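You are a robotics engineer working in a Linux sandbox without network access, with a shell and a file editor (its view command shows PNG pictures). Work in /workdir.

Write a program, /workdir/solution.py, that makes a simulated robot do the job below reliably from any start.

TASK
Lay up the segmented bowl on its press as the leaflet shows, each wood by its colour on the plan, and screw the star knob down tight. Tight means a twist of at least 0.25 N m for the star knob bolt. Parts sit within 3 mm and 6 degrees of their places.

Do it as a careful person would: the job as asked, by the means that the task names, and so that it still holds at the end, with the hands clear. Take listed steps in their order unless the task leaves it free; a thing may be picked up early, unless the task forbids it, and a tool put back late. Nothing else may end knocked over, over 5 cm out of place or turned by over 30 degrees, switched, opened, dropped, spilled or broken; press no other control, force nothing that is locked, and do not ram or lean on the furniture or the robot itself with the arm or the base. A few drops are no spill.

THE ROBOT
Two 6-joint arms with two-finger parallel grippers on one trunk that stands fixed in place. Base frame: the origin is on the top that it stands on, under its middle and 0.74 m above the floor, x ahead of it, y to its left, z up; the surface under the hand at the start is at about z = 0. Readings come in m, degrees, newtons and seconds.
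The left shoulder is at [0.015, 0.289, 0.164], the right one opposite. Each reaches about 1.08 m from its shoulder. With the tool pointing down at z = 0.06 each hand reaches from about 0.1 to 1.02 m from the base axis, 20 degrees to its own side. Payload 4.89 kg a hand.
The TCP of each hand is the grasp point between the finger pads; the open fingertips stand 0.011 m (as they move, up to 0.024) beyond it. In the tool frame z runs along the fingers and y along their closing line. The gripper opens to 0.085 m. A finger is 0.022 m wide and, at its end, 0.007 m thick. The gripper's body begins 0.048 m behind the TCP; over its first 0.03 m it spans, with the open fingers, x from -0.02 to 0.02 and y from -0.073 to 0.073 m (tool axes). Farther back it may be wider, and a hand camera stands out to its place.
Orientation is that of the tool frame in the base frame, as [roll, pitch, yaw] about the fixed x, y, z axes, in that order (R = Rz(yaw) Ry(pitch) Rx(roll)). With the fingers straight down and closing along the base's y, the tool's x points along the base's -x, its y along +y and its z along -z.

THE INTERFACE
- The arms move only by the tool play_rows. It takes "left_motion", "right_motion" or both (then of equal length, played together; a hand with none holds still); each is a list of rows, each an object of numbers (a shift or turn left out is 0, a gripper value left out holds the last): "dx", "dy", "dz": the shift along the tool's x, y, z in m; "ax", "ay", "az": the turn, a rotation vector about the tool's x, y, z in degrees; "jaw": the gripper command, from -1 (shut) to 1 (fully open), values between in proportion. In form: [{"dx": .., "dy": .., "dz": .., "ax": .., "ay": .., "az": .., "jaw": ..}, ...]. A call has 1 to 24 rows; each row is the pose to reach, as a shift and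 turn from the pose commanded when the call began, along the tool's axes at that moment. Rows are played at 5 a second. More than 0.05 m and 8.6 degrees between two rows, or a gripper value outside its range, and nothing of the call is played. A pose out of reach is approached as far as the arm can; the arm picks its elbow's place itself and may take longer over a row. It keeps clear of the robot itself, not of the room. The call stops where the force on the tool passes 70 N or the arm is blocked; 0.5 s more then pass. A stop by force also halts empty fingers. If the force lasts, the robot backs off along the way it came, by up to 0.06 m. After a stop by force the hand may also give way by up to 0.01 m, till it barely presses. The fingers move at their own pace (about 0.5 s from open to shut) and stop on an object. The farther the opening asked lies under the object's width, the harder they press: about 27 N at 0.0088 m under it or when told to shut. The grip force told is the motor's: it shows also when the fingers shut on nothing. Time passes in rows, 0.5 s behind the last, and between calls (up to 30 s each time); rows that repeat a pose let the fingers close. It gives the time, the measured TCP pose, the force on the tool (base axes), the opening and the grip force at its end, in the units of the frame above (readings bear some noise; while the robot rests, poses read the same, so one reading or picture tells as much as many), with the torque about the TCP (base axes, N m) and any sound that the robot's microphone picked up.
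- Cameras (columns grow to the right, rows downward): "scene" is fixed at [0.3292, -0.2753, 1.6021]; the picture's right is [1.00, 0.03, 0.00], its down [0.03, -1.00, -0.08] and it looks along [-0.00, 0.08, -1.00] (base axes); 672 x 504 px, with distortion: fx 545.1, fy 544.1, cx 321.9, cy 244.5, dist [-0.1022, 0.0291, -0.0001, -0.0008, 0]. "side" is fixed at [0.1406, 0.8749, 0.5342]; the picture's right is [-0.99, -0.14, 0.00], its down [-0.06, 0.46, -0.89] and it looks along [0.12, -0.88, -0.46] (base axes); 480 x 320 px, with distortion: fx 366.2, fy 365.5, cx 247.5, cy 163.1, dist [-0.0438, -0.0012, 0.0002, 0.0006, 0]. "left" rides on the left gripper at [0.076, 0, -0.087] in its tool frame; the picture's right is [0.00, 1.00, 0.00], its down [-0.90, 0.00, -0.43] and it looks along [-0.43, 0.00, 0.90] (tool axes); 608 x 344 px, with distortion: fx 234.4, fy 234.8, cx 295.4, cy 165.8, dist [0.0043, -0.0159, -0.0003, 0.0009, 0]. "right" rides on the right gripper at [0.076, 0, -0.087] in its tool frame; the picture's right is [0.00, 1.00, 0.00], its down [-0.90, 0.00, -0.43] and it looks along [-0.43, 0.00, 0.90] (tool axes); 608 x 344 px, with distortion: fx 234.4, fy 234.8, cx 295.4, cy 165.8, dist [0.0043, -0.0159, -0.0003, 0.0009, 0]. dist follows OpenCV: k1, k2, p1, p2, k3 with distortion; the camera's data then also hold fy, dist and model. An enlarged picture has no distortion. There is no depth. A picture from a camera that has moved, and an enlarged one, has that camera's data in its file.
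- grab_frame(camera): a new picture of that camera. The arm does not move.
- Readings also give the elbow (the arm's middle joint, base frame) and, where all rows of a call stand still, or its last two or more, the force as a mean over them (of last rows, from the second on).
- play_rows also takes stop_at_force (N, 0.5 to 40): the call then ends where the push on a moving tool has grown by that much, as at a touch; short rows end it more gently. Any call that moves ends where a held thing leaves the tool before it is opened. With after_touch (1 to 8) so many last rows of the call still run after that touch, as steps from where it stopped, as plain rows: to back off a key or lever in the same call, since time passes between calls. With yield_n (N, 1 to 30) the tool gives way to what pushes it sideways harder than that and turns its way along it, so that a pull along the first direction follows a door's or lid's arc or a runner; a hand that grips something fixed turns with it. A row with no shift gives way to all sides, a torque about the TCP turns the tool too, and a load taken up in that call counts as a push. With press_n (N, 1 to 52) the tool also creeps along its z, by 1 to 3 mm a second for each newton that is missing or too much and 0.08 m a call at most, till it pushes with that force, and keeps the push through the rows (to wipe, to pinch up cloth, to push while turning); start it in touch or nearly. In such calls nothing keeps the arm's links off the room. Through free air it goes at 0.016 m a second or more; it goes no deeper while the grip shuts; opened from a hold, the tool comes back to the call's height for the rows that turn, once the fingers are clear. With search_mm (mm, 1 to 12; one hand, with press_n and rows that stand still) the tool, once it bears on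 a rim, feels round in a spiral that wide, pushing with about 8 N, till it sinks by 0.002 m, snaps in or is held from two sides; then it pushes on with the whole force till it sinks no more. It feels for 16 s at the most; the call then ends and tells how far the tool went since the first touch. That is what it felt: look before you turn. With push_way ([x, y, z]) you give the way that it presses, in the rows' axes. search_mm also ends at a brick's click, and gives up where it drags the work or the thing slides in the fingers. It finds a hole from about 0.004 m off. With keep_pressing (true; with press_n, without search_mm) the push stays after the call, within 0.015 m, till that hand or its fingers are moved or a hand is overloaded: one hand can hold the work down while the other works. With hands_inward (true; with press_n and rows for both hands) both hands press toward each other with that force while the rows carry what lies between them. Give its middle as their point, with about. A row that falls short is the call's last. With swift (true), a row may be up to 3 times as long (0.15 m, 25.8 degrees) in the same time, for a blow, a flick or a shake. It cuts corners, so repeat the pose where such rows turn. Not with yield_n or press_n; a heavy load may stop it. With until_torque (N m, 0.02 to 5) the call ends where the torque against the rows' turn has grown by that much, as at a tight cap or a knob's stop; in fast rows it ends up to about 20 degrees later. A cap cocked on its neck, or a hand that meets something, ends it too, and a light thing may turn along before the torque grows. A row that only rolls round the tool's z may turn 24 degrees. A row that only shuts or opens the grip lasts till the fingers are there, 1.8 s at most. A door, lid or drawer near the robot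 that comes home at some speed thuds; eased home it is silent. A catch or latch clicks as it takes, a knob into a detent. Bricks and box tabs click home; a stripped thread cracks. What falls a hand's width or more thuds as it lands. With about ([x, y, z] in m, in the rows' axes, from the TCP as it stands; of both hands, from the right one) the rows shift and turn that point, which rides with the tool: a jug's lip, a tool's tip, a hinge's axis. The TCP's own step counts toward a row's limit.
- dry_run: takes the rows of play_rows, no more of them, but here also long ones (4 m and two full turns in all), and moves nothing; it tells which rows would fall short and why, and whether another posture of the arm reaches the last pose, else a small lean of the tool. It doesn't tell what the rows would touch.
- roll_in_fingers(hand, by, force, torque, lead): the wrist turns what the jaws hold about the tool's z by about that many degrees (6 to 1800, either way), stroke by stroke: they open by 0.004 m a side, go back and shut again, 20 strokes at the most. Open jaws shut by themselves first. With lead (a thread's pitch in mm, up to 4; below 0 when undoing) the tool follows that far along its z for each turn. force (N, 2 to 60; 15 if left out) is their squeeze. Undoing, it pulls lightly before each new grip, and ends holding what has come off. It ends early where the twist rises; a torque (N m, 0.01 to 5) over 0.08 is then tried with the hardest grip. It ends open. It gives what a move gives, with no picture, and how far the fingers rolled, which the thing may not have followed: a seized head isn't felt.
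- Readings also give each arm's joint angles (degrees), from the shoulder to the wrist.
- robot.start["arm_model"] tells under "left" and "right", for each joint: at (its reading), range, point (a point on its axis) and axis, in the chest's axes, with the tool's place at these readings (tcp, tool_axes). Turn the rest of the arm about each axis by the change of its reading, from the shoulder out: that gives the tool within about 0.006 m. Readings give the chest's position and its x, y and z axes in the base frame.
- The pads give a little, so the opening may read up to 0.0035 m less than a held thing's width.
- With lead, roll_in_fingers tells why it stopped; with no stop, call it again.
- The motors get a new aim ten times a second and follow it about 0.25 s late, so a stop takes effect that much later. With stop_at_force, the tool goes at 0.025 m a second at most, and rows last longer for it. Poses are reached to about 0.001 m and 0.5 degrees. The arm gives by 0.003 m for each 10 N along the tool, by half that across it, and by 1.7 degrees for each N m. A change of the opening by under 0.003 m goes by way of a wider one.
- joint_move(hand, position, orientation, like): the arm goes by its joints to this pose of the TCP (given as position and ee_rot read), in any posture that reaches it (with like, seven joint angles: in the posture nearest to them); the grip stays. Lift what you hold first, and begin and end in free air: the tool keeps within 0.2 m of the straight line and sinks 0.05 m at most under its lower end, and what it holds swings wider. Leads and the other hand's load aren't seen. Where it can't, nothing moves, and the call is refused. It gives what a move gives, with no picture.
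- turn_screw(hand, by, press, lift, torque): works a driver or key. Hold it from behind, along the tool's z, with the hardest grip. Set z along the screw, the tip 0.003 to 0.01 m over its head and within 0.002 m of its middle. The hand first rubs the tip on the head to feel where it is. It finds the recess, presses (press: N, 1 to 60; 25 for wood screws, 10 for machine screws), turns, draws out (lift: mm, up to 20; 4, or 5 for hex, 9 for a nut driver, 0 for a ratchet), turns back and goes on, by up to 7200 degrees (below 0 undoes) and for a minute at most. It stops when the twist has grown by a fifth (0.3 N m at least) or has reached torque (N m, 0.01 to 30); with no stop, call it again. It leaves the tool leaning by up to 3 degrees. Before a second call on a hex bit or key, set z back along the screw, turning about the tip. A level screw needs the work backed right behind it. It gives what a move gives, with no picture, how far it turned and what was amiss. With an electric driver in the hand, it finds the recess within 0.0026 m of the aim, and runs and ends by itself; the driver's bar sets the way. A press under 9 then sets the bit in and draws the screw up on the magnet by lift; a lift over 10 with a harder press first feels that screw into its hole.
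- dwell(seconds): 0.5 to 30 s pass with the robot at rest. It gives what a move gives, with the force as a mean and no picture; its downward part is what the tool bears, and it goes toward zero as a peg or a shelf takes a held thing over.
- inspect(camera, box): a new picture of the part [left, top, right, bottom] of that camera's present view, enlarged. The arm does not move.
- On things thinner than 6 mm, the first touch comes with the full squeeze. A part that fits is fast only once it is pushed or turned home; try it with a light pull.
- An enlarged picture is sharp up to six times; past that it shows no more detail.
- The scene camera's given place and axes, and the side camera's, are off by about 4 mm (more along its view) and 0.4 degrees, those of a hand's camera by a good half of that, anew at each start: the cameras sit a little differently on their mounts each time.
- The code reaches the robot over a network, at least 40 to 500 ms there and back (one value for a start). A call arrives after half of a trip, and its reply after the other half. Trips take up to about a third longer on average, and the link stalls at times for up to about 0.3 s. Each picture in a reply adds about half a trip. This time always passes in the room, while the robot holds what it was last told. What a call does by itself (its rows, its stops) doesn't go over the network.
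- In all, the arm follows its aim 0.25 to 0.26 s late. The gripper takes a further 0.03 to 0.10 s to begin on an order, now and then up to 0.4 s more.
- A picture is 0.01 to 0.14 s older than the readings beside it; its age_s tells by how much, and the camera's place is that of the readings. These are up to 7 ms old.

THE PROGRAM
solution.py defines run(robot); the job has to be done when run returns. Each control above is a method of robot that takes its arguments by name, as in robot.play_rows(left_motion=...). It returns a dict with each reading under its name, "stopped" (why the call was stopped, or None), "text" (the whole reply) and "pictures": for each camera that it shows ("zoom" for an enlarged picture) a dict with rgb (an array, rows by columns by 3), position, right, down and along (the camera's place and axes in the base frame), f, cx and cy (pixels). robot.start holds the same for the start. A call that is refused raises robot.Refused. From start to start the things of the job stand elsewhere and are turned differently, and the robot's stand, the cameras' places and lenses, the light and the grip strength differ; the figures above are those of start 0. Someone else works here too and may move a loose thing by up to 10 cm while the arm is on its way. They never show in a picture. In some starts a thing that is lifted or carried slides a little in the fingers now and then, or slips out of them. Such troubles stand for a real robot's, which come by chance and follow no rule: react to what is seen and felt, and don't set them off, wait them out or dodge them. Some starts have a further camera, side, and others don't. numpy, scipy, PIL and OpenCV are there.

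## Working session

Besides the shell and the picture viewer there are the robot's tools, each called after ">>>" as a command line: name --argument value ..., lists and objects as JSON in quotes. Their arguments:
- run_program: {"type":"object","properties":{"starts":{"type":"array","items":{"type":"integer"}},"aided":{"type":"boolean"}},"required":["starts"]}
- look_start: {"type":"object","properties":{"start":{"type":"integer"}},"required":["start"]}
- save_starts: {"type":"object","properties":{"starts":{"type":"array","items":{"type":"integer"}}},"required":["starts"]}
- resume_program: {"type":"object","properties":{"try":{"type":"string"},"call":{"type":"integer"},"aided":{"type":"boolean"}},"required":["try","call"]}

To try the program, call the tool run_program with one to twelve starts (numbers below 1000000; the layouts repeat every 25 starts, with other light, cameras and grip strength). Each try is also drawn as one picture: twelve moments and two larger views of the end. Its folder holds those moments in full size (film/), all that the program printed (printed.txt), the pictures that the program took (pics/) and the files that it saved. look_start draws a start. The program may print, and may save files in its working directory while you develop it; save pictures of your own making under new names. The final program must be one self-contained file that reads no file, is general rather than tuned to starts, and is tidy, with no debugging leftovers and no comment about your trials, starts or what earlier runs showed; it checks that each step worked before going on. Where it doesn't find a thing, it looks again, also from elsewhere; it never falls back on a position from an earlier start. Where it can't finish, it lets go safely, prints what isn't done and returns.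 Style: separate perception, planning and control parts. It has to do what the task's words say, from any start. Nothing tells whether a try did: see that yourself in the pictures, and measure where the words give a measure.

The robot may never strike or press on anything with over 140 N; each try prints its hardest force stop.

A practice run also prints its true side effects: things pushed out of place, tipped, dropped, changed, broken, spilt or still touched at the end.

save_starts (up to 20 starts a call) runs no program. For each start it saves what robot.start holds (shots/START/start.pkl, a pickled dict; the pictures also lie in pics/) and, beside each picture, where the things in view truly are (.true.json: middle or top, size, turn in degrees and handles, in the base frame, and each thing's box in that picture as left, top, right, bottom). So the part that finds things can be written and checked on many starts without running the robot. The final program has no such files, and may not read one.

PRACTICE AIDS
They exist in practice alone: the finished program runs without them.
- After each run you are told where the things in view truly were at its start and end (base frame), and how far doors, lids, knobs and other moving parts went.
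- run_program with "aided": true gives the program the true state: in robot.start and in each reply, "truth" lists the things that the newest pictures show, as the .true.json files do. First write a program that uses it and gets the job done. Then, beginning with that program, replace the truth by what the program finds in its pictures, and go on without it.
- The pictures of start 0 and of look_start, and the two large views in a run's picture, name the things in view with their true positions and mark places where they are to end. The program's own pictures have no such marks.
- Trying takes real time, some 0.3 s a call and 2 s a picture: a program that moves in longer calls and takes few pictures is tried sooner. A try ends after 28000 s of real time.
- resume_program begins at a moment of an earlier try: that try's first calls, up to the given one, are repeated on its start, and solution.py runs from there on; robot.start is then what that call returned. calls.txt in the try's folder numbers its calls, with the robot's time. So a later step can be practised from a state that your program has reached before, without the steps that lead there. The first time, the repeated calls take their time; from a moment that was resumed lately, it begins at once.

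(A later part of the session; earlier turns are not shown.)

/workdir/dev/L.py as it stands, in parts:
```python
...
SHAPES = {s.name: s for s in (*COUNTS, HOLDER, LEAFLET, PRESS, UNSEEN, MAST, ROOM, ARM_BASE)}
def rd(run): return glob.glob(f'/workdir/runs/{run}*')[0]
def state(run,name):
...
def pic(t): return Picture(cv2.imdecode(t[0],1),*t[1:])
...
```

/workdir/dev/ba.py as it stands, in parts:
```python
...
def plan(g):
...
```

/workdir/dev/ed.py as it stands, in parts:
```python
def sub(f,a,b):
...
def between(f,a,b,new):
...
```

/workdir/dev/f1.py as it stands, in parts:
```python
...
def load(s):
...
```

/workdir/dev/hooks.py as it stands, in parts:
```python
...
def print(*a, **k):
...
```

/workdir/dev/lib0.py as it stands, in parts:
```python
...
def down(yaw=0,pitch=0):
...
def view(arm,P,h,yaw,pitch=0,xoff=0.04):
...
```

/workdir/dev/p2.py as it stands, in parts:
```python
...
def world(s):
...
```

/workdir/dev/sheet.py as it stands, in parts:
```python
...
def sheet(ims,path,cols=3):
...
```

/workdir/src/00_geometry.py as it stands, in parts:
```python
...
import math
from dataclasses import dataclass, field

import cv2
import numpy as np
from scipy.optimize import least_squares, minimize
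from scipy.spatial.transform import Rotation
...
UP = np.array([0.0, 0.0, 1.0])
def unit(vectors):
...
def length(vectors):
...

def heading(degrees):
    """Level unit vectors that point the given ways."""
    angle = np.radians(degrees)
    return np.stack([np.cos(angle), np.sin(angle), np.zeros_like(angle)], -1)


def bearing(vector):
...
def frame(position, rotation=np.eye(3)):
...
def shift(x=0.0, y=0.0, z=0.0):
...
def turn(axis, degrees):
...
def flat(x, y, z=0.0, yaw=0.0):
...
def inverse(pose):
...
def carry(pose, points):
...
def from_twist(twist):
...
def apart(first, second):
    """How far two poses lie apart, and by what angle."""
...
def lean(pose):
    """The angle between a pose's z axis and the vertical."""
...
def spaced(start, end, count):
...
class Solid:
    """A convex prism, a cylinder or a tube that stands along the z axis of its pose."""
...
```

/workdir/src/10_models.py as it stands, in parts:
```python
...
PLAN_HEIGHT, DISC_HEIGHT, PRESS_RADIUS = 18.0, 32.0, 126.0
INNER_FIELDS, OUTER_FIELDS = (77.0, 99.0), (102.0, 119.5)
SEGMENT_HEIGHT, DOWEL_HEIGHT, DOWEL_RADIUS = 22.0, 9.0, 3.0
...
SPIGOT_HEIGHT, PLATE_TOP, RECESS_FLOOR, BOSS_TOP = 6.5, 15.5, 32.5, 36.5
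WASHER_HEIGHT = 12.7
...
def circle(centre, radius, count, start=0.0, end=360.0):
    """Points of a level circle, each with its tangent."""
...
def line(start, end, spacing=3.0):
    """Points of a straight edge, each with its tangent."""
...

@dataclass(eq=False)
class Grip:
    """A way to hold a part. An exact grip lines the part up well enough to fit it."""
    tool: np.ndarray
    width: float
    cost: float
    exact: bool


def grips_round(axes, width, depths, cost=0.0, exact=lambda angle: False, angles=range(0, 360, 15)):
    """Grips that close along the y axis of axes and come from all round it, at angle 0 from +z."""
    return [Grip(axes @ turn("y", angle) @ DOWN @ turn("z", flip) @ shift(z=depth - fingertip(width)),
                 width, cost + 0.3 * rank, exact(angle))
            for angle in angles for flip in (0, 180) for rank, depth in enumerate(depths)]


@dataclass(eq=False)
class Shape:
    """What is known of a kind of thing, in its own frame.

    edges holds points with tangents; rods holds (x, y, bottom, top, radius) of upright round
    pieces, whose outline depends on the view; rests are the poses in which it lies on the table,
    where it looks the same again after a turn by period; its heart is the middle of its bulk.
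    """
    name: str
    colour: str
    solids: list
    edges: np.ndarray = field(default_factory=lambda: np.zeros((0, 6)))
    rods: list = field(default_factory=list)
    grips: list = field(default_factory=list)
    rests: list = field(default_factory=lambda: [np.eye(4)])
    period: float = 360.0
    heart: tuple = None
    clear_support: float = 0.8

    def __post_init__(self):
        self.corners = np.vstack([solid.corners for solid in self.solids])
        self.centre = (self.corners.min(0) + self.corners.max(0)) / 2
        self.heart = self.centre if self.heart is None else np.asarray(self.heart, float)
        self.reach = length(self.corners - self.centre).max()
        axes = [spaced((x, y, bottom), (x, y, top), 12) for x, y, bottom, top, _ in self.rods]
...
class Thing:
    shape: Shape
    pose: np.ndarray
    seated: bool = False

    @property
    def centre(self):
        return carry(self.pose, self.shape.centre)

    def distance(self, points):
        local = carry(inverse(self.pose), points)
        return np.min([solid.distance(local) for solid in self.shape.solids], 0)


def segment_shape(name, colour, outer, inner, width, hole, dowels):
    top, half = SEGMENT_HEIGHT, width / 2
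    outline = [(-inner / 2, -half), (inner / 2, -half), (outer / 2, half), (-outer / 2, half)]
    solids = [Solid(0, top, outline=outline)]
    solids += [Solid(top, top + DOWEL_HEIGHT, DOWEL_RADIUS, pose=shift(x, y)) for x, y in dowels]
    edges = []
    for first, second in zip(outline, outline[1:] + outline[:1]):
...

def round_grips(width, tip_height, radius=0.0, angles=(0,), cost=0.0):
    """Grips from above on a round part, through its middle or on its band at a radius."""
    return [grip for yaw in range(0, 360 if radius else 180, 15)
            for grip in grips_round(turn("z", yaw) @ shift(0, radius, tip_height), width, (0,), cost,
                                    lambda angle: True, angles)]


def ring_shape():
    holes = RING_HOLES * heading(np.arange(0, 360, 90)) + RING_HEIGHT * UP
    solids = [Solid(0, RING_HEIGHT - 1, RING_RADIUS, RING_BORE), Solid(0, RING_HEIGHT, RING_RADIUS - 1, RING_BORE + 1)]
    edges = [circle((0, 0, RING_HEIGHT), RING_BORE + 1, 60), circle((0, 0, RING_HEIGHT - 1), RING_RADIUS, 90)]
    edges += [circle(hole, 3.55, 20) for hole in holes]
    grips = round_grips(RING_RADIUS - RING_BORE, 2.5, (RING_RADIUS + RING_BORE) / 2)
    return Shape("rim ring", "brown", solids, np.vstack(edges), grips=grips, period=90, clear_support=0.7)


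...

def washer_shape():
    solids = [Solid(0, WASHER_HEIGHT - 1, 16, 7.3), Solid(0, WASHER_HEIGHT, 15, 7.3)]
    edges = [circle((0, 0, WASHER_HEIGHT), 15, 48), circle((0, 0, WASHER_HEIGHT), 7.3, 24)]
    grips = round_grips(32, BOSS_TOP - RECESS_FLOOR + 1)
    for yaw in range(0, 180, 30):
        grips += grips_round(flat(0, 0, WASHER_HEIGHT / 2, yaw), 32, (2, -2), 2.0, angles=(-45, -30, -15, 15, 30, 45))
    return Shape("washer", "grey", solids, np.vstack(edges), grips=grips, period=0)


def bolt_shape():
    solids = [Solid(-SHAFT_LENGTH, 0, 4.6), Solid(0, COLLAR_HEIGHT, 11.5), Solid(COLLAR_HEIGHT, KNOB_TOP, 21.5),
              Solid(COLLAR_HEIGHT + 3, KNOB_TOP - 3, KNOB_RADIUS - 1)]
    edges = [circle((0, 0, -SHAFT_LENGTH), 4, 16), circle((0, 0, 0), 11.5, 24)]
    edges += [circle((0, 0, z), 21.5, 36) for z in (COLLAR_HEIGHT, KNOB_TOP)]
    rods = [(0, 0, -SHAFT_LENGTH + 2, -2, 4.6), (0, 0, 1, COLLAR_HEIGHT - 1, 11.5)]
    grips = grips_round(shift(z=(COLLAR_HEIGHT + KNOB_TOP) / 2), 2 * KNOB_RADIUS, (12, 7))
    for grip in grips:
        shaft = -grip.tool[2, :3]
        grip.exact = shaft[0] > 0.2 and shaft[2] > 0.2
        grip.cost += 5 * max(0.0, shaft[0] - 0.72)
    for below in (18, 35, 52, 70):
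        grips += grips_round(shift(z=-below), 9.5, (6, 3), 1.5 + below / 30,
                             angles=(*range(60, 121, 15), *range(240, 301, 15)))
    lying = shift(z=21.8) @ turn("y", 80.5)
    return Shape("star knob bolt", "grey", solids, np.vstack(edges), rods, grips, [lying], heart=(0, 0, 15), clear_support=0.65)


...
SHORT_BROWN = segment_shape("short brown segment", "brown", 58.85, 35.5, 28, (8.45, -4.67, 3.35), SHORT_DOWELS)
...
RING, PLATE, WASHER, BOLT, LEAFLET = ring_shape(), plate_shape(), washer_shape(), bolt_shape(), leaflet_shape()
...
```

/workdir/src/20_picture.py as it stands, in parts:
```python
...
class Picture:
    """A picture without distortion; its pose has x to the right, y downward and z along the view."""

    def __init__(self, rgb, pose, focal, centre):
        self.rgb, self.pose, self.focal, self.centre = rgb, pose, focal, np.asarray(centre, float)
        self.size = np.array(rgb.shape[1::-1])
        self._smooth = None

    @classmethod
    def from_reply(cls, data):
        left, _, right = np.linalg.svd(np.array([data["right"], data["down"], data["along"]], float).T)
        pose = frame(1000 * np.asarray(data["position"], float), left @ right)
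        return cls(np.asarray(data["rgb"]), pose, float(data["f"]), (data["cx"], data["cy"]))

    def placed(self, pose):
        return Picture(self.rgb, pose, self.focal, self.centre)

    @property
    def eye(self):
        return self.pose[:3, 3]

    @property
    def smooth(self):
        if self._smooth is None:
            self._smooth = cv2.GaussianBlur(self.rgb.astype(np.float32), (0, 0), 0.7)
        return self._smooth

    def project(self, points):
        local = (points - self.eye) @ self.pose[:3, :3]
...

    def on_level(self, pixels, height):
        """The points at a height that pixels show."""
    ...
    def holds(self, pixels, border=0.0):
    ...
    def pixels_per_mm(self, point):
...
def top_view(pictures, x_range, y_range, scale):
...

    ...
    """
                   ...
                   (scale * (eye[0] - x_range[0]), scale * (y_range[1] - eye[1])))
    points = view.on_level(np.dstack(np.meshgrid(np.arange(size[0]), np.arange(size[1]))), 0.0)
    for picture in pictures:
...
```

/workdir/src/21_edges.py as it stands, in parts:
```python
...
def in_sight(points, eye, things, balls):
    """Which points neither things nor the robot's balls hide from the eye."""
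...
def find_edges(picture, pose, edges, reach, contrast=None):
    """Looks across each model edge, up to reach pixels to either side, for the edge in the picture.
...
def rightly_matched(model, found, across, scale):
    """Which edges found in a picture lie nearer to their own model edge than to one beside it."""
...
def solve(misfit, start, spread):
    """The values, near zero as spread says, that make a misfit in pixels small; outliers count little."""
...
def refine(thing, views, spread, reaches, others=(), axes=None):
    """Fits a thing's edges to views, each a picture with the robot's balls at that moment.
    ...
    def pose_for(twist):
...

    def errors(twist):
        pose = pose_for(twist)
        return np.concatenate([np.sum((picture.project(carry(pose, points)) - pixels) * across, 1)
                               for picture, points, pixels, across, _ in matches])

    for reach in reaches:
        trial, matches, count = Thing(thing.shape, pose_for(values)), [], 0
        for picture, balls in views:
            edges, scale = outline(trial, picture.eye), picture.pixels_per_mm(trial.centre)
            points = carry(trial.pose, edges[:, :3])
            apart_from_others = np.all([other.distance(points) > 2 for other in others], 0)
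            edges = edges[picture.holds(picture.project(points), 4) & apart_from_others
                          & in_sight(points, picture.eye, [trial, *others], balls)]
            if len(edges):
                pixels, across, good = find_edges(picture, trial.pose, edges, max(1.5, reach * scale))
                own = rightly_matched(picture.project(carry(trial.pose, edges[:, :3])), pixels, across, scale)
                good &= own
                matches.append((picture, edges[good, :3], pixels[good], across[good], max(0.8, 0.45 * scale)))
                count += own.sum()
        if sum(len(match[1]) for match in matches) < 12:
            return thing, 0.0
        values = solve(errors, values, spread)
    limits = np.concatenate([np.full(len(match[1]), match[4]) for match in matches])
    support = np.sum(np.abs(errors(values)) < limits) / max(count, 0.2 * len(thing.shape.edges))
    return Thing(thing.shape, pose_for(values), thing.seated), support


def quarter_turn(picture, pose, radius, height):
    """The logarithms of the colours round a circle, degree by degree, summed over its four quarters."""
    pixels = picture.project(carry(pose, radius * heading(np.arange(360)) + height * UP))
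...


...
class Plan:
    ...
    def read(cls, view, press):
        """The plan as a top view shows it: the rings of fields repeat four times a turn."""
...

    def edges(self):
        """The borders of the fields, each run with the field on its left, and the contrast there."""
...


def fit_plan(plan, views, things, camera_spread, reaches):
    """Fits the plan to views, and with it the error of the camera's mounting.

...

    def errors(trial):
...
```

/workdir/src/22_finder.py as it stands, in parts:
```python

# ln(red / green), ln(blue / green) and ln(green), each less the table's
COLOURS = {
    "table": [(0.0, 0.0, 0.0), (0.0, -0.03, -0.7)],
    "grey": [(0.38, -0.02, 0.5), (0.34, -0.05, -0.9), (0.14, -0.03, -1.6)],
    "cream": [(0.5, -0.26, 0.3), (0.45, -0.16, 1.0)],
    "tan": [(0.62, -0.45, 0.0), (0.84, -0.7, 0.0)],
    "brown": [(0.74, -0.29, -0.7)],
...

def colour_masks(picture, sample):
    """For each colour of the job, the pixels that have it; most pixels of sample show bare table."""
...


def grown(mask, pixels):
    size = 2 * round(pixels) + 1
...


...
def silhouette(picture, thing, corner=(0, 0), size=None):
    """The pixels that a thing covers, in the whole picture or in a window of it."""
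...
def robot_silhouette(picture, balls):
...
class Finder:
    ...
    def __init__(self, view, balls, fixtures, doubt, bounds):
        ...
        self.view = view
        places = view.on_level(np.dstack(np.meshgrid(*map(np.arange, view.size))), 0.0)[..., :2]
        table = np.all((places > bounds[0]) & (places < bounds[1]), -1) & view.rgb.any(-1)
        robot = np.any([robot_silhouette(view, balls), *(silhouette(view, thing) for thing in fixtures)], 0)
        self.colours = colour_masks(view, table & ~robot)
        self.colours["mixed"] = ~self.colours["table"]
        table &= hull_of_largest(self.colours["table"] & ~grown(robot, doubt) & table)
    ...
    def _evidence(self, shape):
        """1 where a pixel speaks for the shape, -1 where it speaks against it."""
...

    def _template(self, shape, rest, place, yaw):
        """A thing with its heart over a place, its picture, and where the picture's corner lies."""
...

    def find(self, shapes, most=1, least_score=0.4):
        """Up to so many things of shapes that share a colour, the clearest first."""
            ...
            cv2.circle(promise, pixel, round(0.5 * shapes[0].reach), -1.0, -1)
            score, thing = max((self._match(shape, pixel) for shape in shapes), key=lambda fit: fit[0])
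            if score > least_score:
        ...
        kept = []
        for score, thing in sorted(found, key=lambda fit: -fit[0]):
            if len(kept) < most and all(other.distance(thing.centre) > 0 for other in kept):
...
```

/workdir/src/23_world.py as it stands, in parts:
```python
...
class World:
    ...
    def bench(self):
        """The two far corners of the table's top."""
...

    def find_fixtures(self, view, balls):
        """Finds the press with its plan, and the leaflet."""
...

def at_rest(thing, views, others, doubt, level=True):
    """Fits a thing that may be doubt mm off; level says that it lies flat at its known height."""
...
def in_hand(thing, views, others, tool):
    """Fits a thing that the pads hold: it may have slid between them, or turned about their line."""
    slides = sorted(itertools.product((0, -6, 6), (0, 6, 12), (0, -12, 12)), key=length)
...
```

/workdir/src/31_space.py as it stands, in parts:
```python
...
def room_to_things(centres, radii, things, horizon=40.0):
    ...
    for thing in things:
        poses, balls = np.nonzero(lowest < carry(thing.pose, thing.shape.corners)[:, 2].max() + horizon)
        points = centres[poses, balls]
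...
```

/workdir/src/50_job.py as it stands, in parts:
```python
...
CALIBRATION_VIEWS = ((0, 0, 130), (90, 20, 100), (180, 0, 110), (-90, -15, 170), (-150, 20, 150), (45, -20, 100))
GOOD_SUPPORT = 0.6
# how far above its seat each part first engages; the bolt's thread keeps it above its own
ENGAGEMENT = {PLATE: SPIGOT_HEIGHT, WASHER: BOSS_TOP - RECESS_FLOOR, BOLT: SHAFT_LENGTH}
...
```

```bash
cd /workdir/dev; mv ../src/23_world.py ../src/24_world.py; python - <<'E'
from ed import *
# ---------- geometry
sub('00_geometry.py','''from dataclasses import dataclass, field
''','''from dataclasses import dataclass, field, replace
from functools import cached_property
''')
sub('00_geometry.py','import least_squares, minimize','import least_squares')
# ---------- models
between('10_models.py','''@dataclass(eq=False)
class Shape''','def round_grips','''@dataclass(eq=False)
class Shape:
    """What is known of a kind of thing, in its own frame.

    edges holds points with tangents; rods holds (x, y, bottom, top, radius) of upright round
    pieces, whose outline depends on the view. rests are poses in which it lies on the table, the
    usual one first; there it looks the same again after a turn by period. A reversible thing is
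    the same upside down. Its heart is the middle of its bulk. clear_support is the share of its
    edges that a good picture bears out.
    """
    name: str
    colour: str
    solids: list
    edges: np.ndarray = field(default_factory=lambda: np.zeros((0, 6)))
    rods: list = field(default_factory=list)
    grips: list = field(default_factory=list)
    rests: list = field(default_factory=lambda: [np.eye(4)])
    period: float = 360.0
    reversible: bool = False
    heart: tuple = None
    clear_support: float = 0.8

    def __post_init__(self):
        self.corners = np.vstack([solid.corners for solid in self.solids])
        self.centre = (self.corners.min(0) + self.corners.max(0)) / 2
        self.heart = self.centre if self.heart is None else np.asarray(self.heart, float)
        self.reach = length(self.corners - self.centre).max()
        axes = [spaced((x, y, bottom), (x, y, top), 12) for x, y, bottom, top, _ in self.rods]
        self.skin = np.vstack([self.corners, self.edges[::2, :3], *axes])

    def distance(self, points):
        return np.min([solid.distance(points) for solid in self.solids], 0)

    @cached_property
    def surface(self):
        """Points spread evenly over it, and their normals."""
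        points = np.random.default_rng(0).uniform(self.corners.min(0) - 1, self.corners.max(0) + 1, (40000, 3))
        points = points[np.abs(self.distance(points)) < 0.6][:260]
        slopes = [self.distance(points + step) - self.distance(points - step) for step in 0.1 * np.eye(3)]
        return points, unit(np.transpose(slopes))


@dataclass(eq=False)
class Thing:
    shape: Shape
    pose: np.ndarray

    @property
    def centre(self):
        return carry(self.pose, self.shape.centre)

    @property
    def corners(self):
        return carry(self.pose, self.shape.corners)

    def distance(self, points):
        return self.shape.distance(carry(inverse(self.pose), points))

    def tidied(self):
        """The same thing, described with its z axis upward and its y axis level where its symmetry allows."""
        pose = self.pose
        if self.shape.reversible and lean(pose) > 90:
            pose = pose @ shift(z=2 * self.shape.centre[2]) @ turn("y", 180)
        if self.shape in (PLATE, WASHER, BOLT) and lean(pose) > 3:
            pose = pose @ turn("z", bearing(-pose[2, :2]))
        return Thing(self.shape, pose)


def segment_shape(name, colour, outer, inner, width, hole, dowels):
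    top, half = SEGMENT_HEIGHT, width / 2
    outline = [(-inner / 2, -half), (inner / 2, -half), (outer / 2, half), (-outer / 2, half)]
    solids = [Solid(0, top, outline=outline)]
    solids += [Solid(top, top + DOWEL_HEIGHT, DOWEL_RADIUS, pose=shift(x, y)) for x, y in dowels]
    edges = []
    for first, second in zip(outline, outline[1:] + outline[:1]):
        edges += [line((*first, z), (*second, z)) for z in (0, top)] + [line((*first, 0), (*first, top))]
    edges += [circle((side * hole[0], hole[1], z), hole[2], 14) for side in (-1, 1) for z in (0, top)]
    edges += [circle((x, y, top + DOWEL_HEIGHT - 1), DOWEL_RADIUS - 0.3, 12) for x, y in dowels]
    rods = [(x, y, top + 1, top + DOWEL_HEIGHT - 2, DOWEL_RADIUS) for x, y in dowels]
    grips = grips_round(shift(z=top / 2), width, (6, 2, -2), exact=lambda angle: angle == 0)
    grips += grips_round(flat(0, half - 5, top / 2, 90), outer, (6, 2), cost=2.0)
    # by the ends, as near to the outer face as the fingers get while it lies on that face
    grips += grips_round(flat(0, half - 10, 10, 90), outer - 1.5, (0,), cost=4.0, angles=(-45,))
    on_inner_face = shift(z=half) @ turn("x", 90)
    return Shape(name, colour, solids, np.vstack(edges), rods, grips, [np.eye(4), on_inner_face], reversible=not dowels)


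''')
sub('10_models.py','grips=grips, period=90, clear_support=0.7)','grips=grips, period=90, reversible=True,\n                 clear_support=0.7)')
between('10_models.py','def washer_shape','def bolt_shape','''def washer_shape():
    solids = [Solid(1, WASHER_HEIGHT - 1, 16, 6.3), Solid(0, WASHER_HEIGHT, 15, 7.3)]
    edges = [circle((0, 0, z), radius, count)
             for face, bevel in ((0, 1), (WASHER_HEIGHT, WASHER_HEIGHT - 1))
             for z, radius, count in ((face, 15, 48), (bevel, 16, 48), (face, 7.3, 24), (bevel, 6.3, 24))]
    above_boss = BOSS_TOP - RECESS_FLOOR + 1
    grips = round_grips(32, above_boss) + round_grips(32, above_boss + 2.8, angles=(-15, 15), cost=2.5)
    for yaw in range(0, 180, 30):
        grips += grips_round(flat(0, 0, WASHER_HEIGHT / 2, yaw), 32, (2, -2), 2.0, angles=(-45, -30, -15, 15, 30, 45))
    return Shape("washer", "grey", solids, np.vstack(edges), [(0, 0, 1, WASHER_HEIGHT - 1, 16)], grips, period=0,
                 reversible=True, clear_support=0.7)


''')
# ---------- picture
between('20_picture.py','    """A picture without distortion','    @property\n    def eye','''    """A picture without distortion; its pose has x to the right, y downward and z along the view.

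    table_tint is how its camera sees the bare table, once that is known.
    """

    def __init__(self, rgb, pose, focal, centre, table_tint=None):
        self.rgb, self.pose, self.focal, self.centre = rgb, pose, focal, np.asarray(centre, float)
        self.size = np.array(rgb.shape[1::-1])
        self.table_tint = table_tint

    @classmethod
    def from_reply(cls, data):
        left, _, right = np.linalg.svd(np.array([data["right"], data["down"], data["along"]], float).T)
        pose = frame(1000 * np.asarray(data["position"], float), left @ right)
        return cls(np.asarray(data["rgb"]), pose, float(data["f"]), (data["cx"], data["cy"]))

    def placed(self, pose, table_tint=None):
        return Picture(self.rgb, pose, self.focal, self.centre, self.table_tint if table_tint is None else table_tint)

''')
between('20_picture.py','    @property\n    def smooth','    def project','''    @property
    def pixels(self):
        return np.dstack(np.meshgrid(*map(np.arange, self.size)))

    @cached_property
    def smooth(self):
        return cv2.GaussianBlur(self.rgb.astype(np.float32), (0, 0), 0.7)

    @property
    def tints(self):
        """ln(red / green), ln(blue / green) and ln(green) of each pixel."""
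        logs = np.log(self.smooth + 4)
        return np.dstack([logs[..., 0] - logs[..., 1], logs[..., 2] - logs[..., 1], logs[..., 1]])

''')
sub('20_picture.py','view.on_level(np.dstack(np.meshgrid(np.arange(size[0]), np.arange(size[1]))), 0.0)','view.on_level(view.pixels, 0.0)')
# ---------- edges
between('21_edges.py','''    for reach in reaches:
        trial, matches''','def quarter_turn','''    for reach in reaches:
        trial, matches, beside = Thing(thing.shape, pose_for(values)), [], []
        for picture, balls in views:
            edges, scale = outline(trial, picture.eye), picture.pixels_per_mm(trial.centre)
            points = carry(trial.pose, edges[:, :3])
            apart_from_others = np.all([other.distance(points) > 2 for other in others], 0)
            edges = edges[picture.holds(picture.project(points), 4) & apart_from_others
                          & in_sight(points, picture.eye, [trial, *others], balls)]
            if len(edges):
                model = picture.project(carry(trial.pose, edges[:, :3]))
                pixels, across, good = find_edges(picture, trial.pose, edges, max(1.5, reach * scale))
                good &= rightly_matched(model, pixels, across, scale)
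                matches.append((picture, edges[good, :3], pixels[good], across[good], max(0.8, 0.45 * scale)))
                beside.append(length(model[:, None] - model[good]) < 1.4 * scale)
        if sum(len(match[1]) for match in matches) < 12:
            return thing, 0.0
        values = solve(lambda twist: np.concatenate(errors(twist)), values, spread)
    # Of two edges close beside each other, as at a bevel, a picture may show only one.
    borne_out = np.concatenate([near[:, np.abs(error) < match[4]].any(1)
                                for near, error, match in zip(beside, errors(values), matches)])
    return Thing(thing.shape, pose_for(values)), borne_out.sum() / max(len(borne_out), 0.2 * len(thing.shape.edges))


''')
sub('21_edges.py','''        return np.concatenate([np.sum((picture.project(carry(pose, points)) - pixels) * across, 1)
                               for picture, points, pixels, across, _ in matches])''','''        return [np.sum((picture.project(carry(pose, points)) - pixels) * across, 1)
                for picture, points, pixels, across, _ in matches]''')
between('21_edges.py','    def edges(self):','def fit_plan','''    def fields(self):
        """Each kind of field: its colour, its inner and outer radius, and where the first of its four lies."""
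        return [("cream", *INNER_FIELDS, 0.0), ("brown", *INNER_FIELDS, 45.0),
                ("cream", *OUTER_FIELDS, -self.red_at), ("red", *OUTER_FIELDS, self.red_at)]

    def coloured(self, picture):
        """Each kind of field's colour, with the pixels of a picture that look towards it."""
        local = carry(inverse(self.pose), picture.on_level(picture.pixels, PLAN_HEIGHT))
        radius, angle = length(local[..., :2]), np.degrees(np.arctan2(local[..., 1], local[..., 0]))
        return [(colour, (radius > inner) & (radius < outer) & (np.abs((angle - middle + 45) % 90 - 45) < HALF_FIELD))
                for colour, inner, outer, middle in self.fields()]

    def edges(self):
        """The borders of the fields, each run with the field on its left, and the contrast there."""
        edges, contrast, centre = [], [], PLAN_HEIGHT * UP
        for (colour, inner, outer, middle), k in itertools.product(self.fields(), range(4)):
            wider = -0.7 if colour == "cream" else 0.0
            low, high = middle + 90 * k - HALF_FIELD, middle + 90 * k + HALF_FIELD
            sides = [centre + np.outer(ends, heading(way)) + wider * heading(way + aside)
                     for ends, way, aside in (((inner, outer), low, -90), ((outer, inner), high, 90))]
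            border = np.vstack([circle(centre, outer + wider, 12, low + 1, high - 1),
                                circle(centre, inner - wider, 12, low + 1, high - 1) * (1, 1, 1, -1, -1, -1),
                                *(line(*side) for side in sides)])
            edges.append(border)
            contrast += [(0, 0, 1) if colour == "cream" else (0, -1, 0)] * len(border)
        edges = np.vstack(edges)
        outside_disc = length(edges[:, :2]) > 80
        return edges[outside_disc], np.array(contrast, float)[outside_disc]


''')
sub('10_models.py','INNER_FIELDS, OUTER_FIELDS = (77.0, 99.0), (102.0, 119.5)','INNER_FIELDS, OUTER_FIELDS, HALF_FIELD = (77.0, 99.0), (102.0, 119.5), 20.16')
# ---------- finder
sub('22_finder.py',"# ln(red / green), ln(blue / green) and ln(green), each less the table's","# the tints of each colour, less the table's")
between('22_finder.py','def colour_masks','def grown','''def colour_labels(picture):
    """For each pixel, which of the job's colours it has."""
    tints, weights = picture.tints - picture.table_tint, np.array([1, 1, 0.15], np.float32)
    return np.argmin([np.min([np.sum(((tints - np.float32(tint)) * weights) ** 2, -1) for tint in tones], 0)
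                      for tones in COLOURS.values()], 0)


''')
sub('22_finder.py','view.on_level(np.dstack(np.meshgrid(*map(np.arange, view.size))), 0.0)','view.on_level(view.pixels, 0.0)')
sub('22_finder.py','''        self.colours = colour_masks(view, table & ~robot)
''','''        view.table_tint = np.median(view.tints[table & ~robot], 0)
        labels = colour_labels(view)
        self.colours = {name: (labels == index) & view.rgb.any(-1) for index, name in enumerate(COLOURS)}
''')
between('22_finder.py','    def _template','    def find(','''    def _template(self, shape, place, yaw):
        """A thing at rest with its heart over a place, its picture, and where the picture's corner lies."""
        heart = carry(shape.rests[0], shape.heart)
        thing = Thing(shape, flat(*place[:2], 0, yaw) @ shift(-heart[0], -heart[1]) @ shape.rests[0])
        pixels = self.view.project(thing.corners)
        corner = np.floor(pixels.min(0) - 6).astype(int)
        return thing, silhouette(self.view, thing, corner, np.ceil(pixels.max(0) + 7).astype(int) - corner), corner

    def _promise(self, shape):
        """For each pixel, how much its surroundings look like the shape's heart."""
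        span = round(shape.reach + 20)
        place = self.view.on_level(self.view.size / 2, 0.0)
        kernel = 0.0
        for yaw in np.arange(0, max(shape.period, 1), 30):
            thing = self._template(shape, place, yaw)[0]
            corner = np.round(self.view.project(carry(thing.pose, shape.heart))) - span
            kernel += silhouette(self.view, thing, corner, (2 * span + 1,) * 2)
        kernel = kernel.astype(np.float32) ** 3
        return cv2.filter2D(self._evidence(shape), -1, kernel / kernel.sum(), borderType=cv2.BORDER_CONSTANT)

    def _slide(self, shape, evidence, place, yaw, reach):
        """The best fit of one silhouette within reach of a place: score, place, yaw and thing."""
        thing, mask, corner = self._template(shape, place, yaw)
        border = grown(mask, 4) & ~grown(mask, 1)
        offset = np.float32([[1, 0, reach - corner[0]], [0, 1, reach - corner[1]]])
        window = cv2.warpAffine(evidence, offset, (mask.shape[1] + 2 * reach, mask.shape[0] + 2 * reach))
        inside, spill = (cv2.matchTemplate(values, np.float32(part / part.sum()), cv2.TM_CCORR)
                         for values, part in ((window, mask), (np.maximum(window, 0), border)))
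        _, score, _, best = cv2.minMaxLoc(inside - 0.6 * spill)
        step = np.array([best[0] - reach, reach - best[1], 0]) / self.view.pixels_per_mm(thing.centre)
        return score, place + step, yaw, Thing(shape, frame(step) @ thing.pose)

    def _match(self, shape, pixel):
        """The pose near a pixel in which the shape fits best, and its score."""
        evidence, reach = self._evidence(shape), round(8 + shape.reach / 4)
        place = self.view.on_level(pixel, carry(shape.rests[0], shape.heart)[2])
        yaws = range(-40, 41, 10) if shape is LEAFLET else range(0, 360, 10) if shape.period == 360 else [0]
        _, place, yaw, _ = max((self._slide(shape, evidence, place, yaw, reach) for yaw in yaws), key=first_item)
        score, _, _, thing = max((self._slide(shape, evidence, place, yaw + more, 8) for more in range(-6, 7, 2)),
                                 key=first_item)
        return score, thing

''')
sub('22_finder.py','for shape in shapes), key=lambda fit: fit[0])','for shape in shapes), key=first_item)')
sub('22_finder.py','sorted(found, key=lambda fit: -fit[0])','sorted(found, key=first_item, reverse=True)')
sub('00_geometry.py','def heading(','def first_item(items):\n    return items[0]\n\n\ndef heading(')
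sub('31_space.py','carry(thing.pose, thing.shape.corners)[:, 2]','thing.corners[:, 2]')
E
cat > ../src/23_search.py <<'E'


# how often a thing of each colour (the rows; the last stands for anything else) is seen as each colour
SEEN_AS = np.array([[0.90, 0.04, 0.02, 0.02, 0.01, 0.01],
                    [0.04, 0.58, 0.25, 0.05, 0.07, 0.01],
                    [0.01, 0.05, 0.65, 0.26, 0.02, 0.01],
                    [0.01, 0.02, 0.07, 0.80, 0.07, 0.03],
                    [0.01, 0.08, 0.03, 0.08, 0.75, 0.05],
                    [0.01, 0.01, 0.01, 0.05, 0.03, 0.89],
                    [0.10, 0.40, 0.25, 0.10, 0.10, 0.05]])
GOOD_SUPPORT = 0.6


def colour_index(colour):
    return [*COLOURS, "mixed"].index(colour)


def evidence(view, shape, backdrop):
    """For each pixel, from -1 to 1, how much better the shape explains its colour than the backdrop does."""
    picture, balls = view
    odds = np.clip(np.log(SEEN_AS[colour_index(shape.colour)] / SEEN_AS) / 2, -1, 1).astype(np.float32)
    return odds[backdrop, colour_labels(picture)] * (picture.rgb.any(-1) & ~robot_silhouette(picture, balls))


def likely_places(view, shape, backdrop, most):
    """The pixels round which a picture shows most of a shape's colour that nothing known explains."""
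    picture = view[0]
    size = 0.35 * min(shape.reach, 40.0) * picture.pixels_per_mm(picture.eye * (1, 1, 0))
    promise, pixels = cv2.GaussianBlur(np.maximum(evidence(view, shape, backdrop), -0.3), (0, 0), size), []
    promise[backdrop == colour_index("mixed")] = 0
    for _ in range(most):
        _, peak, _, pixel = cv2.minMaxLoc(promise)
        if peak > 0.18:
            pixels.append(pixel)
            cv2.circle(promise, pixel, round(4 * size), 0.0, -1)
    return pixels


def covering_poses(thing, pictures, evidences, spread, axes, most):
    """Different poses, within spread of a thing's along and about axes, in which it covers most evidence."""
    chance, held, spread = np.random.default_rng(0), inverse(axes) @ thing.pose, np.array(spread, float)
    points, normals = carry(held, thing.shape.surface[0]), thing.shape.surface[1] @ held[:3, :3].T

    def scores(twists):
        turns = (axes[:3, :3] @ Rotation.from_rotvec(twists[:, 3:], degrees=True).as_matrix()).swapaxes(1, 2)
        places, outward = points @ turns + carry(axes, twists[:, :3])[:, None], normals @ turns
        total = 0.1 * np.minimum(places[..., 2].min(1) + 1.5, 0)
        for picture, values in zip(pictures, evidences):
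            rays = picture.eye - places
            areas = np.maximum(np.sum(outward * rays, -1), 0) / length(rays) ** 3
            covered = cv2.remap(values, picture.project(places).astype(np.float32), None, cv2.INTER_LINEAR)
            total += 4 * length(picture.eye - thing.centre) ** 2 * np.mean(areas * covered, 1) / len(pictures)
        return total

    twists = chance.uniform(-spread, spread, (300 * most, 6))
    for step, kept in zip(np.geomspace(0.3, 0.012, 20), np.geomspace(20 * most, 4 * most, 20).astype(int)):
        twists = twists[np.argsort(-scores(twists))[:kept]]
        trials = twists[:, None] + chance.normal(0, step, (kept, 10, 6)) * np.minimum(spread, 80)
        trials = np.concatenate([twists[:, None], np.clip(trials, -1.5 * spread, 1.5 * spread)], 1)
        twists = trials[np.arange(kept), scores(trials.reshape(-1, 6)).reshape(kept, -1).argmax(1)]
    poses = []
    for twist in twists[np.argsort(-scores(twists))]:
        pose = Thing(thing.shape, axes @ from_twist(twist) @ held).tidied().pose
        if len(poses) < most and all(np.any(np.greater(apart(pose, other), (3, 8))) for other in poses):
            poses.append(pose)
    return poses


def search(thing, views, world, wide, narrow, axes, most=4):
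    """Finds a thing by its colour within a wide spread, then by its edges within a narrow one.

    Returns the best fit and its support.
    """
    others = world.near(thing, 90)
    evidences = [evidence(view, thing.shape, world.backdrop(view[0], thing)) for view in views]
    poses = covering_poses(thing, [picture for picture, _ in views], evidences, wide, axes, most)
    fits = [refine(Thing(thing.shape, pose), views, narrow, (4.0, 2.5, 1.5, 0.8, 0.5), others,
                   axes @ shift(*carry(inverse(axes), carry(pose, carry(inverse(thing.pose), axes[:3, 3])))))
            for pose in poses]
    return max(fits, key=lambda fit: fit[1])


def follow(thing, view, world, narrow, reaches, wide, axes):
    """Fits a thing near where it is believed to be; where its edges do not fit clearly, searches wider."""
    fit = refine(thing, [view], narrow, reaches, world.near(thing), axes)
    if fit[1] < thing.shape.clear_support:
        searched = search(thing, [view], world, wide, narrow, axes)
        fit = searched if searched[1] > fit[1] + 0.05 else fit
    return fit


def at_rest(thing, view, world, doubt):
    """Fits a thing that rests within doubt mm of where it is believed to be."""
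    height, tilt = (4.0, 4.0) if lean(thing.pose) > 3 else (1.5, 0.7)
    narrow = np.array([doubt, doubt, height, tilt, tilt, min(doubt, 8.0) * bool(thing.shape.period)])
    reaches = [reach for reach in (6.0, 3.0) if reach <= doubt] + [1.5, 0.8, 0.5]
    return follow(thing, view, world, narrow, reaches, narrow * (1.5, 1.5, 0.5, 0.5, 0.5, 1.5), frame(thing.centre))


def in_hand(thing, view, world, tool):
    """Fits a thing that the pads hold: it may have slid between them, or turned about their line."""
    return follow(thing, view, world, (3.0, 0.8, 3.0, 1.5, 5.0, 1.5), (4.0, 2.0, 1.0, 0.6), (14, 1, 14, 4, 30, 2), tool)


def anywhere(shape, place, views, world):
    """Fits a part that lies near a place, in any pose, to views from several sides."""
    guess, leeway = Thing(shape, frame(place - shape.heart)), 20 + 0.4 * shape.reach
    thing, support = search(guess, views, world, (leeway, leeway, 35, 180, 180, 180), (4, 4, 4, 8, 8, 8),
                            frame(place), 14)
    sunk = min((other.distance(carry(thing.pose, shape.surface[0])).min() for other in world.near(thing)), default=0)
    return thing.tidied(), support * (sunk > -9)
E
python - <<'E'
from ed import *
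between('24_world.py','def at_rest',None,'')
s=open('/workdir/src/24_world.py').read().rstrip()+'\n';open('/workdir/src/24_world.py','w').write(s)
sub('24_world.py','''    def find_fixtures(''','''    def over_press(self, place):
        return length(place[:2] - self.plan.pose[:2, 3]) < PRESS_RADIUS

    def backdrop(self, picture, without=None):
        """For each pixel of a picture, the colour that what is known would give it."""
        places = picture.on_level(picture.pixels, 0.0)
        ahead = (places - picture.eye) @ picture.pose[:3, 2] > 0
        table = ahead & np.all((places[..., :2] > self.bench[0]) & (places[..., :2] < self.bench[1]), -1)
        labels = np.where(table, colour_index("table"), colour_index("mixed"))
        press, *leaflet = self.fixtures
        labels[silhouette(picture, press)] = colour_index("tan")
        for colour, covered in self.plan.coloured(picture):
            labels[covered & ahead] = colour_index(colour)
        for thing in self.seated + sorted(self.loose, key=lambda other: other.centre[2]):
            if thing is not without:
                labels[silhouette(picture, thing)] = colour_index(thing.shape.colour)
        for thing in leaflet + self.robot:
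            labels[grown(silhouette(picture, thing), 4)] = colour_index("mixed")
        return labels

    def find_fixtures(''')
sub('50_job.py','GOOD_SUPPORT = 0.6\n','')
E
cat > q8.py <<'E'
from L import *
w,P,d=state('017_start1','stateend')
w.loose=[t for t in w.loose if not(abs(t.pose[1,3]+210)<30 and t.shape is SHORT_BROWN)]
V=pickle.load(open(rd('017_start1')+'/views.pkl','rb'))
tint=np.median(pic(V[0][2]).tints.reshape(-1,3),0)
groups={}
for n,pose,p,b in V: groups.setdefault((n,tuple(pose[:2,3].round())),[]).append((pic(p).placed(p[1],tint),b))
ims=[]
for (n,xy),views in groups.items():
    sh=SHAPES[n];keep=w.loose
    w.loose=[t for t in keep if not(t.shape is sh and length(t.pose[:2,3]-xy)<45)]
    truth={(285,-40):(281,-33,34),(390,0):(392,42,34),(410,-175):(379,-215,22),(465,-70):(424,-36,49),(270,390):(295,390,16),(240,60):(207,61,16)}[tuple(map(int,xy))]
    place=np.array([truth[0]+12,truth[1]-10,40.]);t0=time.time()
    th,sup=anywhere(sh,place,views,w);w.loose=keep
    print(n,len(views),round(sup,2),th.centre,truth,round(lean(th.pose),1),round(time.time()-t0,1))
    for p,b in views[:2]:
        im=p.rgb.copy();Q=carry(th.pose,outline(th,p.eye)[:,:3])
        for u in p.project(Q[in_sight(Q,p.eye,[th],b)]): cv2.circle(im,tuple(np.round(u*8).astype(int)),10,(255,0,255),-1,cv2.LINE_AA,3)
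        E=evidence((p,b),sh,w.backdrop(p));c=tuple(map(float,p.project(th.centre)))
        ims+=[cv2.getRectSubPix(im,(240,220),c),cv2.getRectSubPix(np.dstack([(127+127*E).astype(np.uint8)]*3),(240,220),c)]
sheet(ims,'a.png',8)
E
python q8.py
```

```text
short brown segment 2 0.96 [295.27 389.98  15.2 ] (295, 390, 16) 0.4 3.8
long red segment 2 1.0 [206.45  61.04  15.32] (207, 61, 16) 0.3 3.7
short cream segment 3 0.96 [280.52 -33.37  33.64] (281, -33, 34) 0.2 5.4
long red segment 3 0.95 [391.63  42.54  33.7 ] (392, 42, 34) 0.4 7.9
short brown segment 3 0.95 [ 378.47 -214.79   21.99] (379, -215, 22) 90.0 6.9
long cream segment 3 0.57 [423.92 -28.63  54.63] (424, -36, 49) 73.9 6.7
```

View /workdir/dev/a.png

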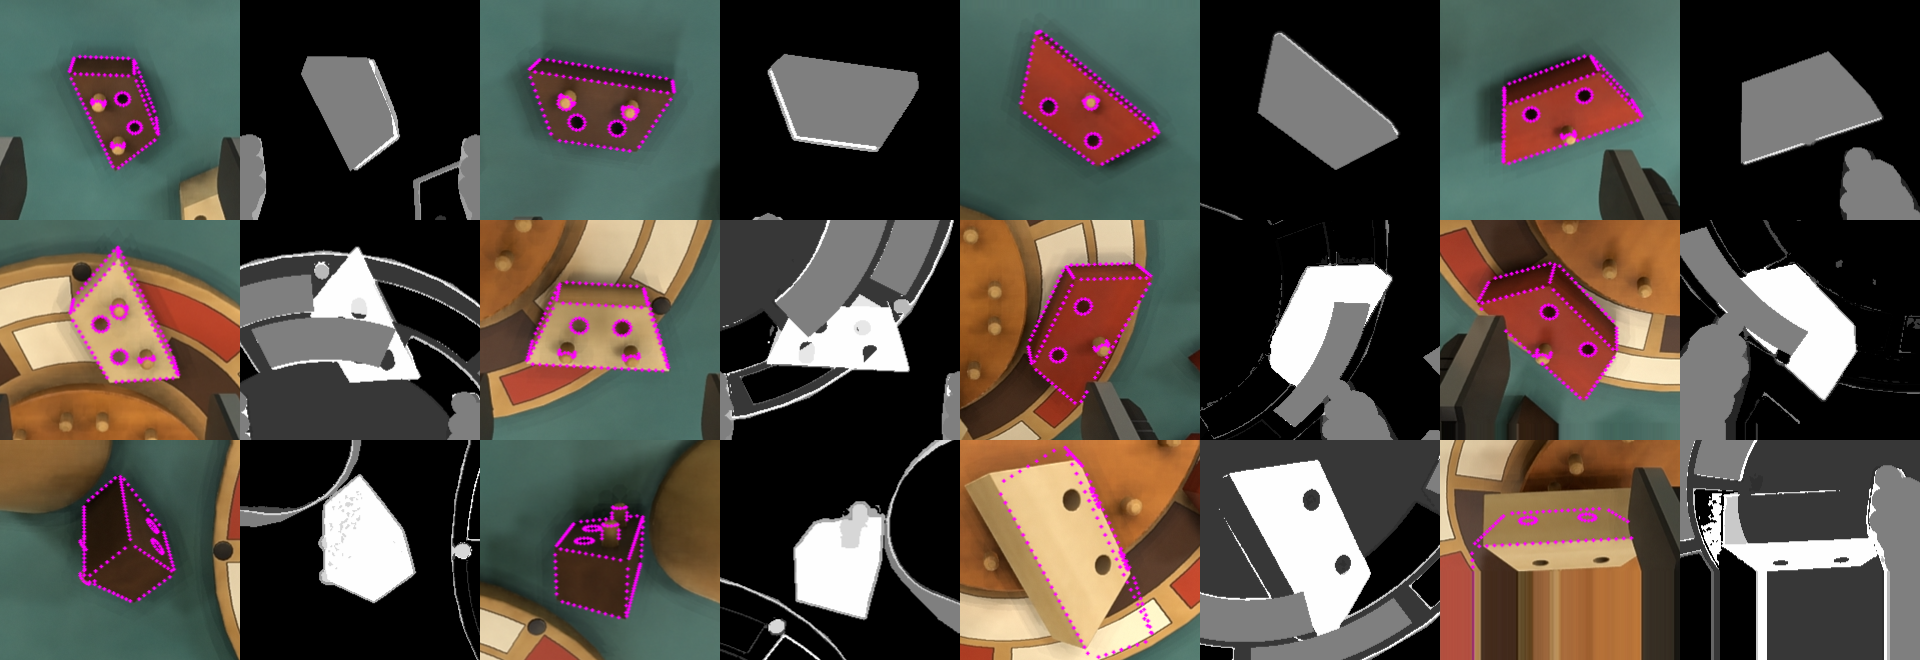

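```bash
cd /workdir; ls; wc -l src/*.py; ls dev runs
```

```text
dev
pics
runs
shots
solution.py
src
start0
  157 src/00_geometry.py
  238 src/10_models.py
   82 src/20_picture.py
  223 src/21_edges.py
  150 src/22_finder.py
  111 src/23_search.py
   97 src/24_world.py
   81 src/30_kinematics.py
  125 src/31_space.py
  158 src/32_transfer.py
  165 src/40_control.py
  338 src/50_job.py
 1925 total
dev:
L.py
S.py
V.py
_built.py
a.png
b.png
ba.py
build.py
c.png
cal1.pkl
cal2.pkl
d.png
e1.py
e2.py
e3.py
ed.py
f1.py
g1.py
g2.py
geo.py
hooks.py
kin0.py
lay.py
lc.png
lib0.py
lr.png
m0.png
m1.png
m1.py
m2.png
m2.py
m3.png
m3.py
m4.py
m5.png
m5.py
m6.py
m7.png
m7.py
mont.py
o1.txt
o2.txt
p1.py
p2.py
p3.py
q1.py
q2.py
q3.py
q4.py
q5.py
q6.py
q7.py
q8.py
res.py
sb.png
sc.png
sheet.py
show.py
t0.py
t1.py
t2.py
t3.py
t4.py
t_survey.py
v1.py
v2.py

runs:
002_start1
003_start1
004_start1
005_start1
006_start1
007_start1
008_start1
009_start0
009_start10
009_start11
009_start12
009_start15
009_start19
009_start2
009_start3
009_start4
009_start5
009_start7
009_start9
010_start1
011_start1
012_start1
013_start1
014_start1
015_start1
016_start0
016_start15
016_start5
016_start7
017_start1
017_start3
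```

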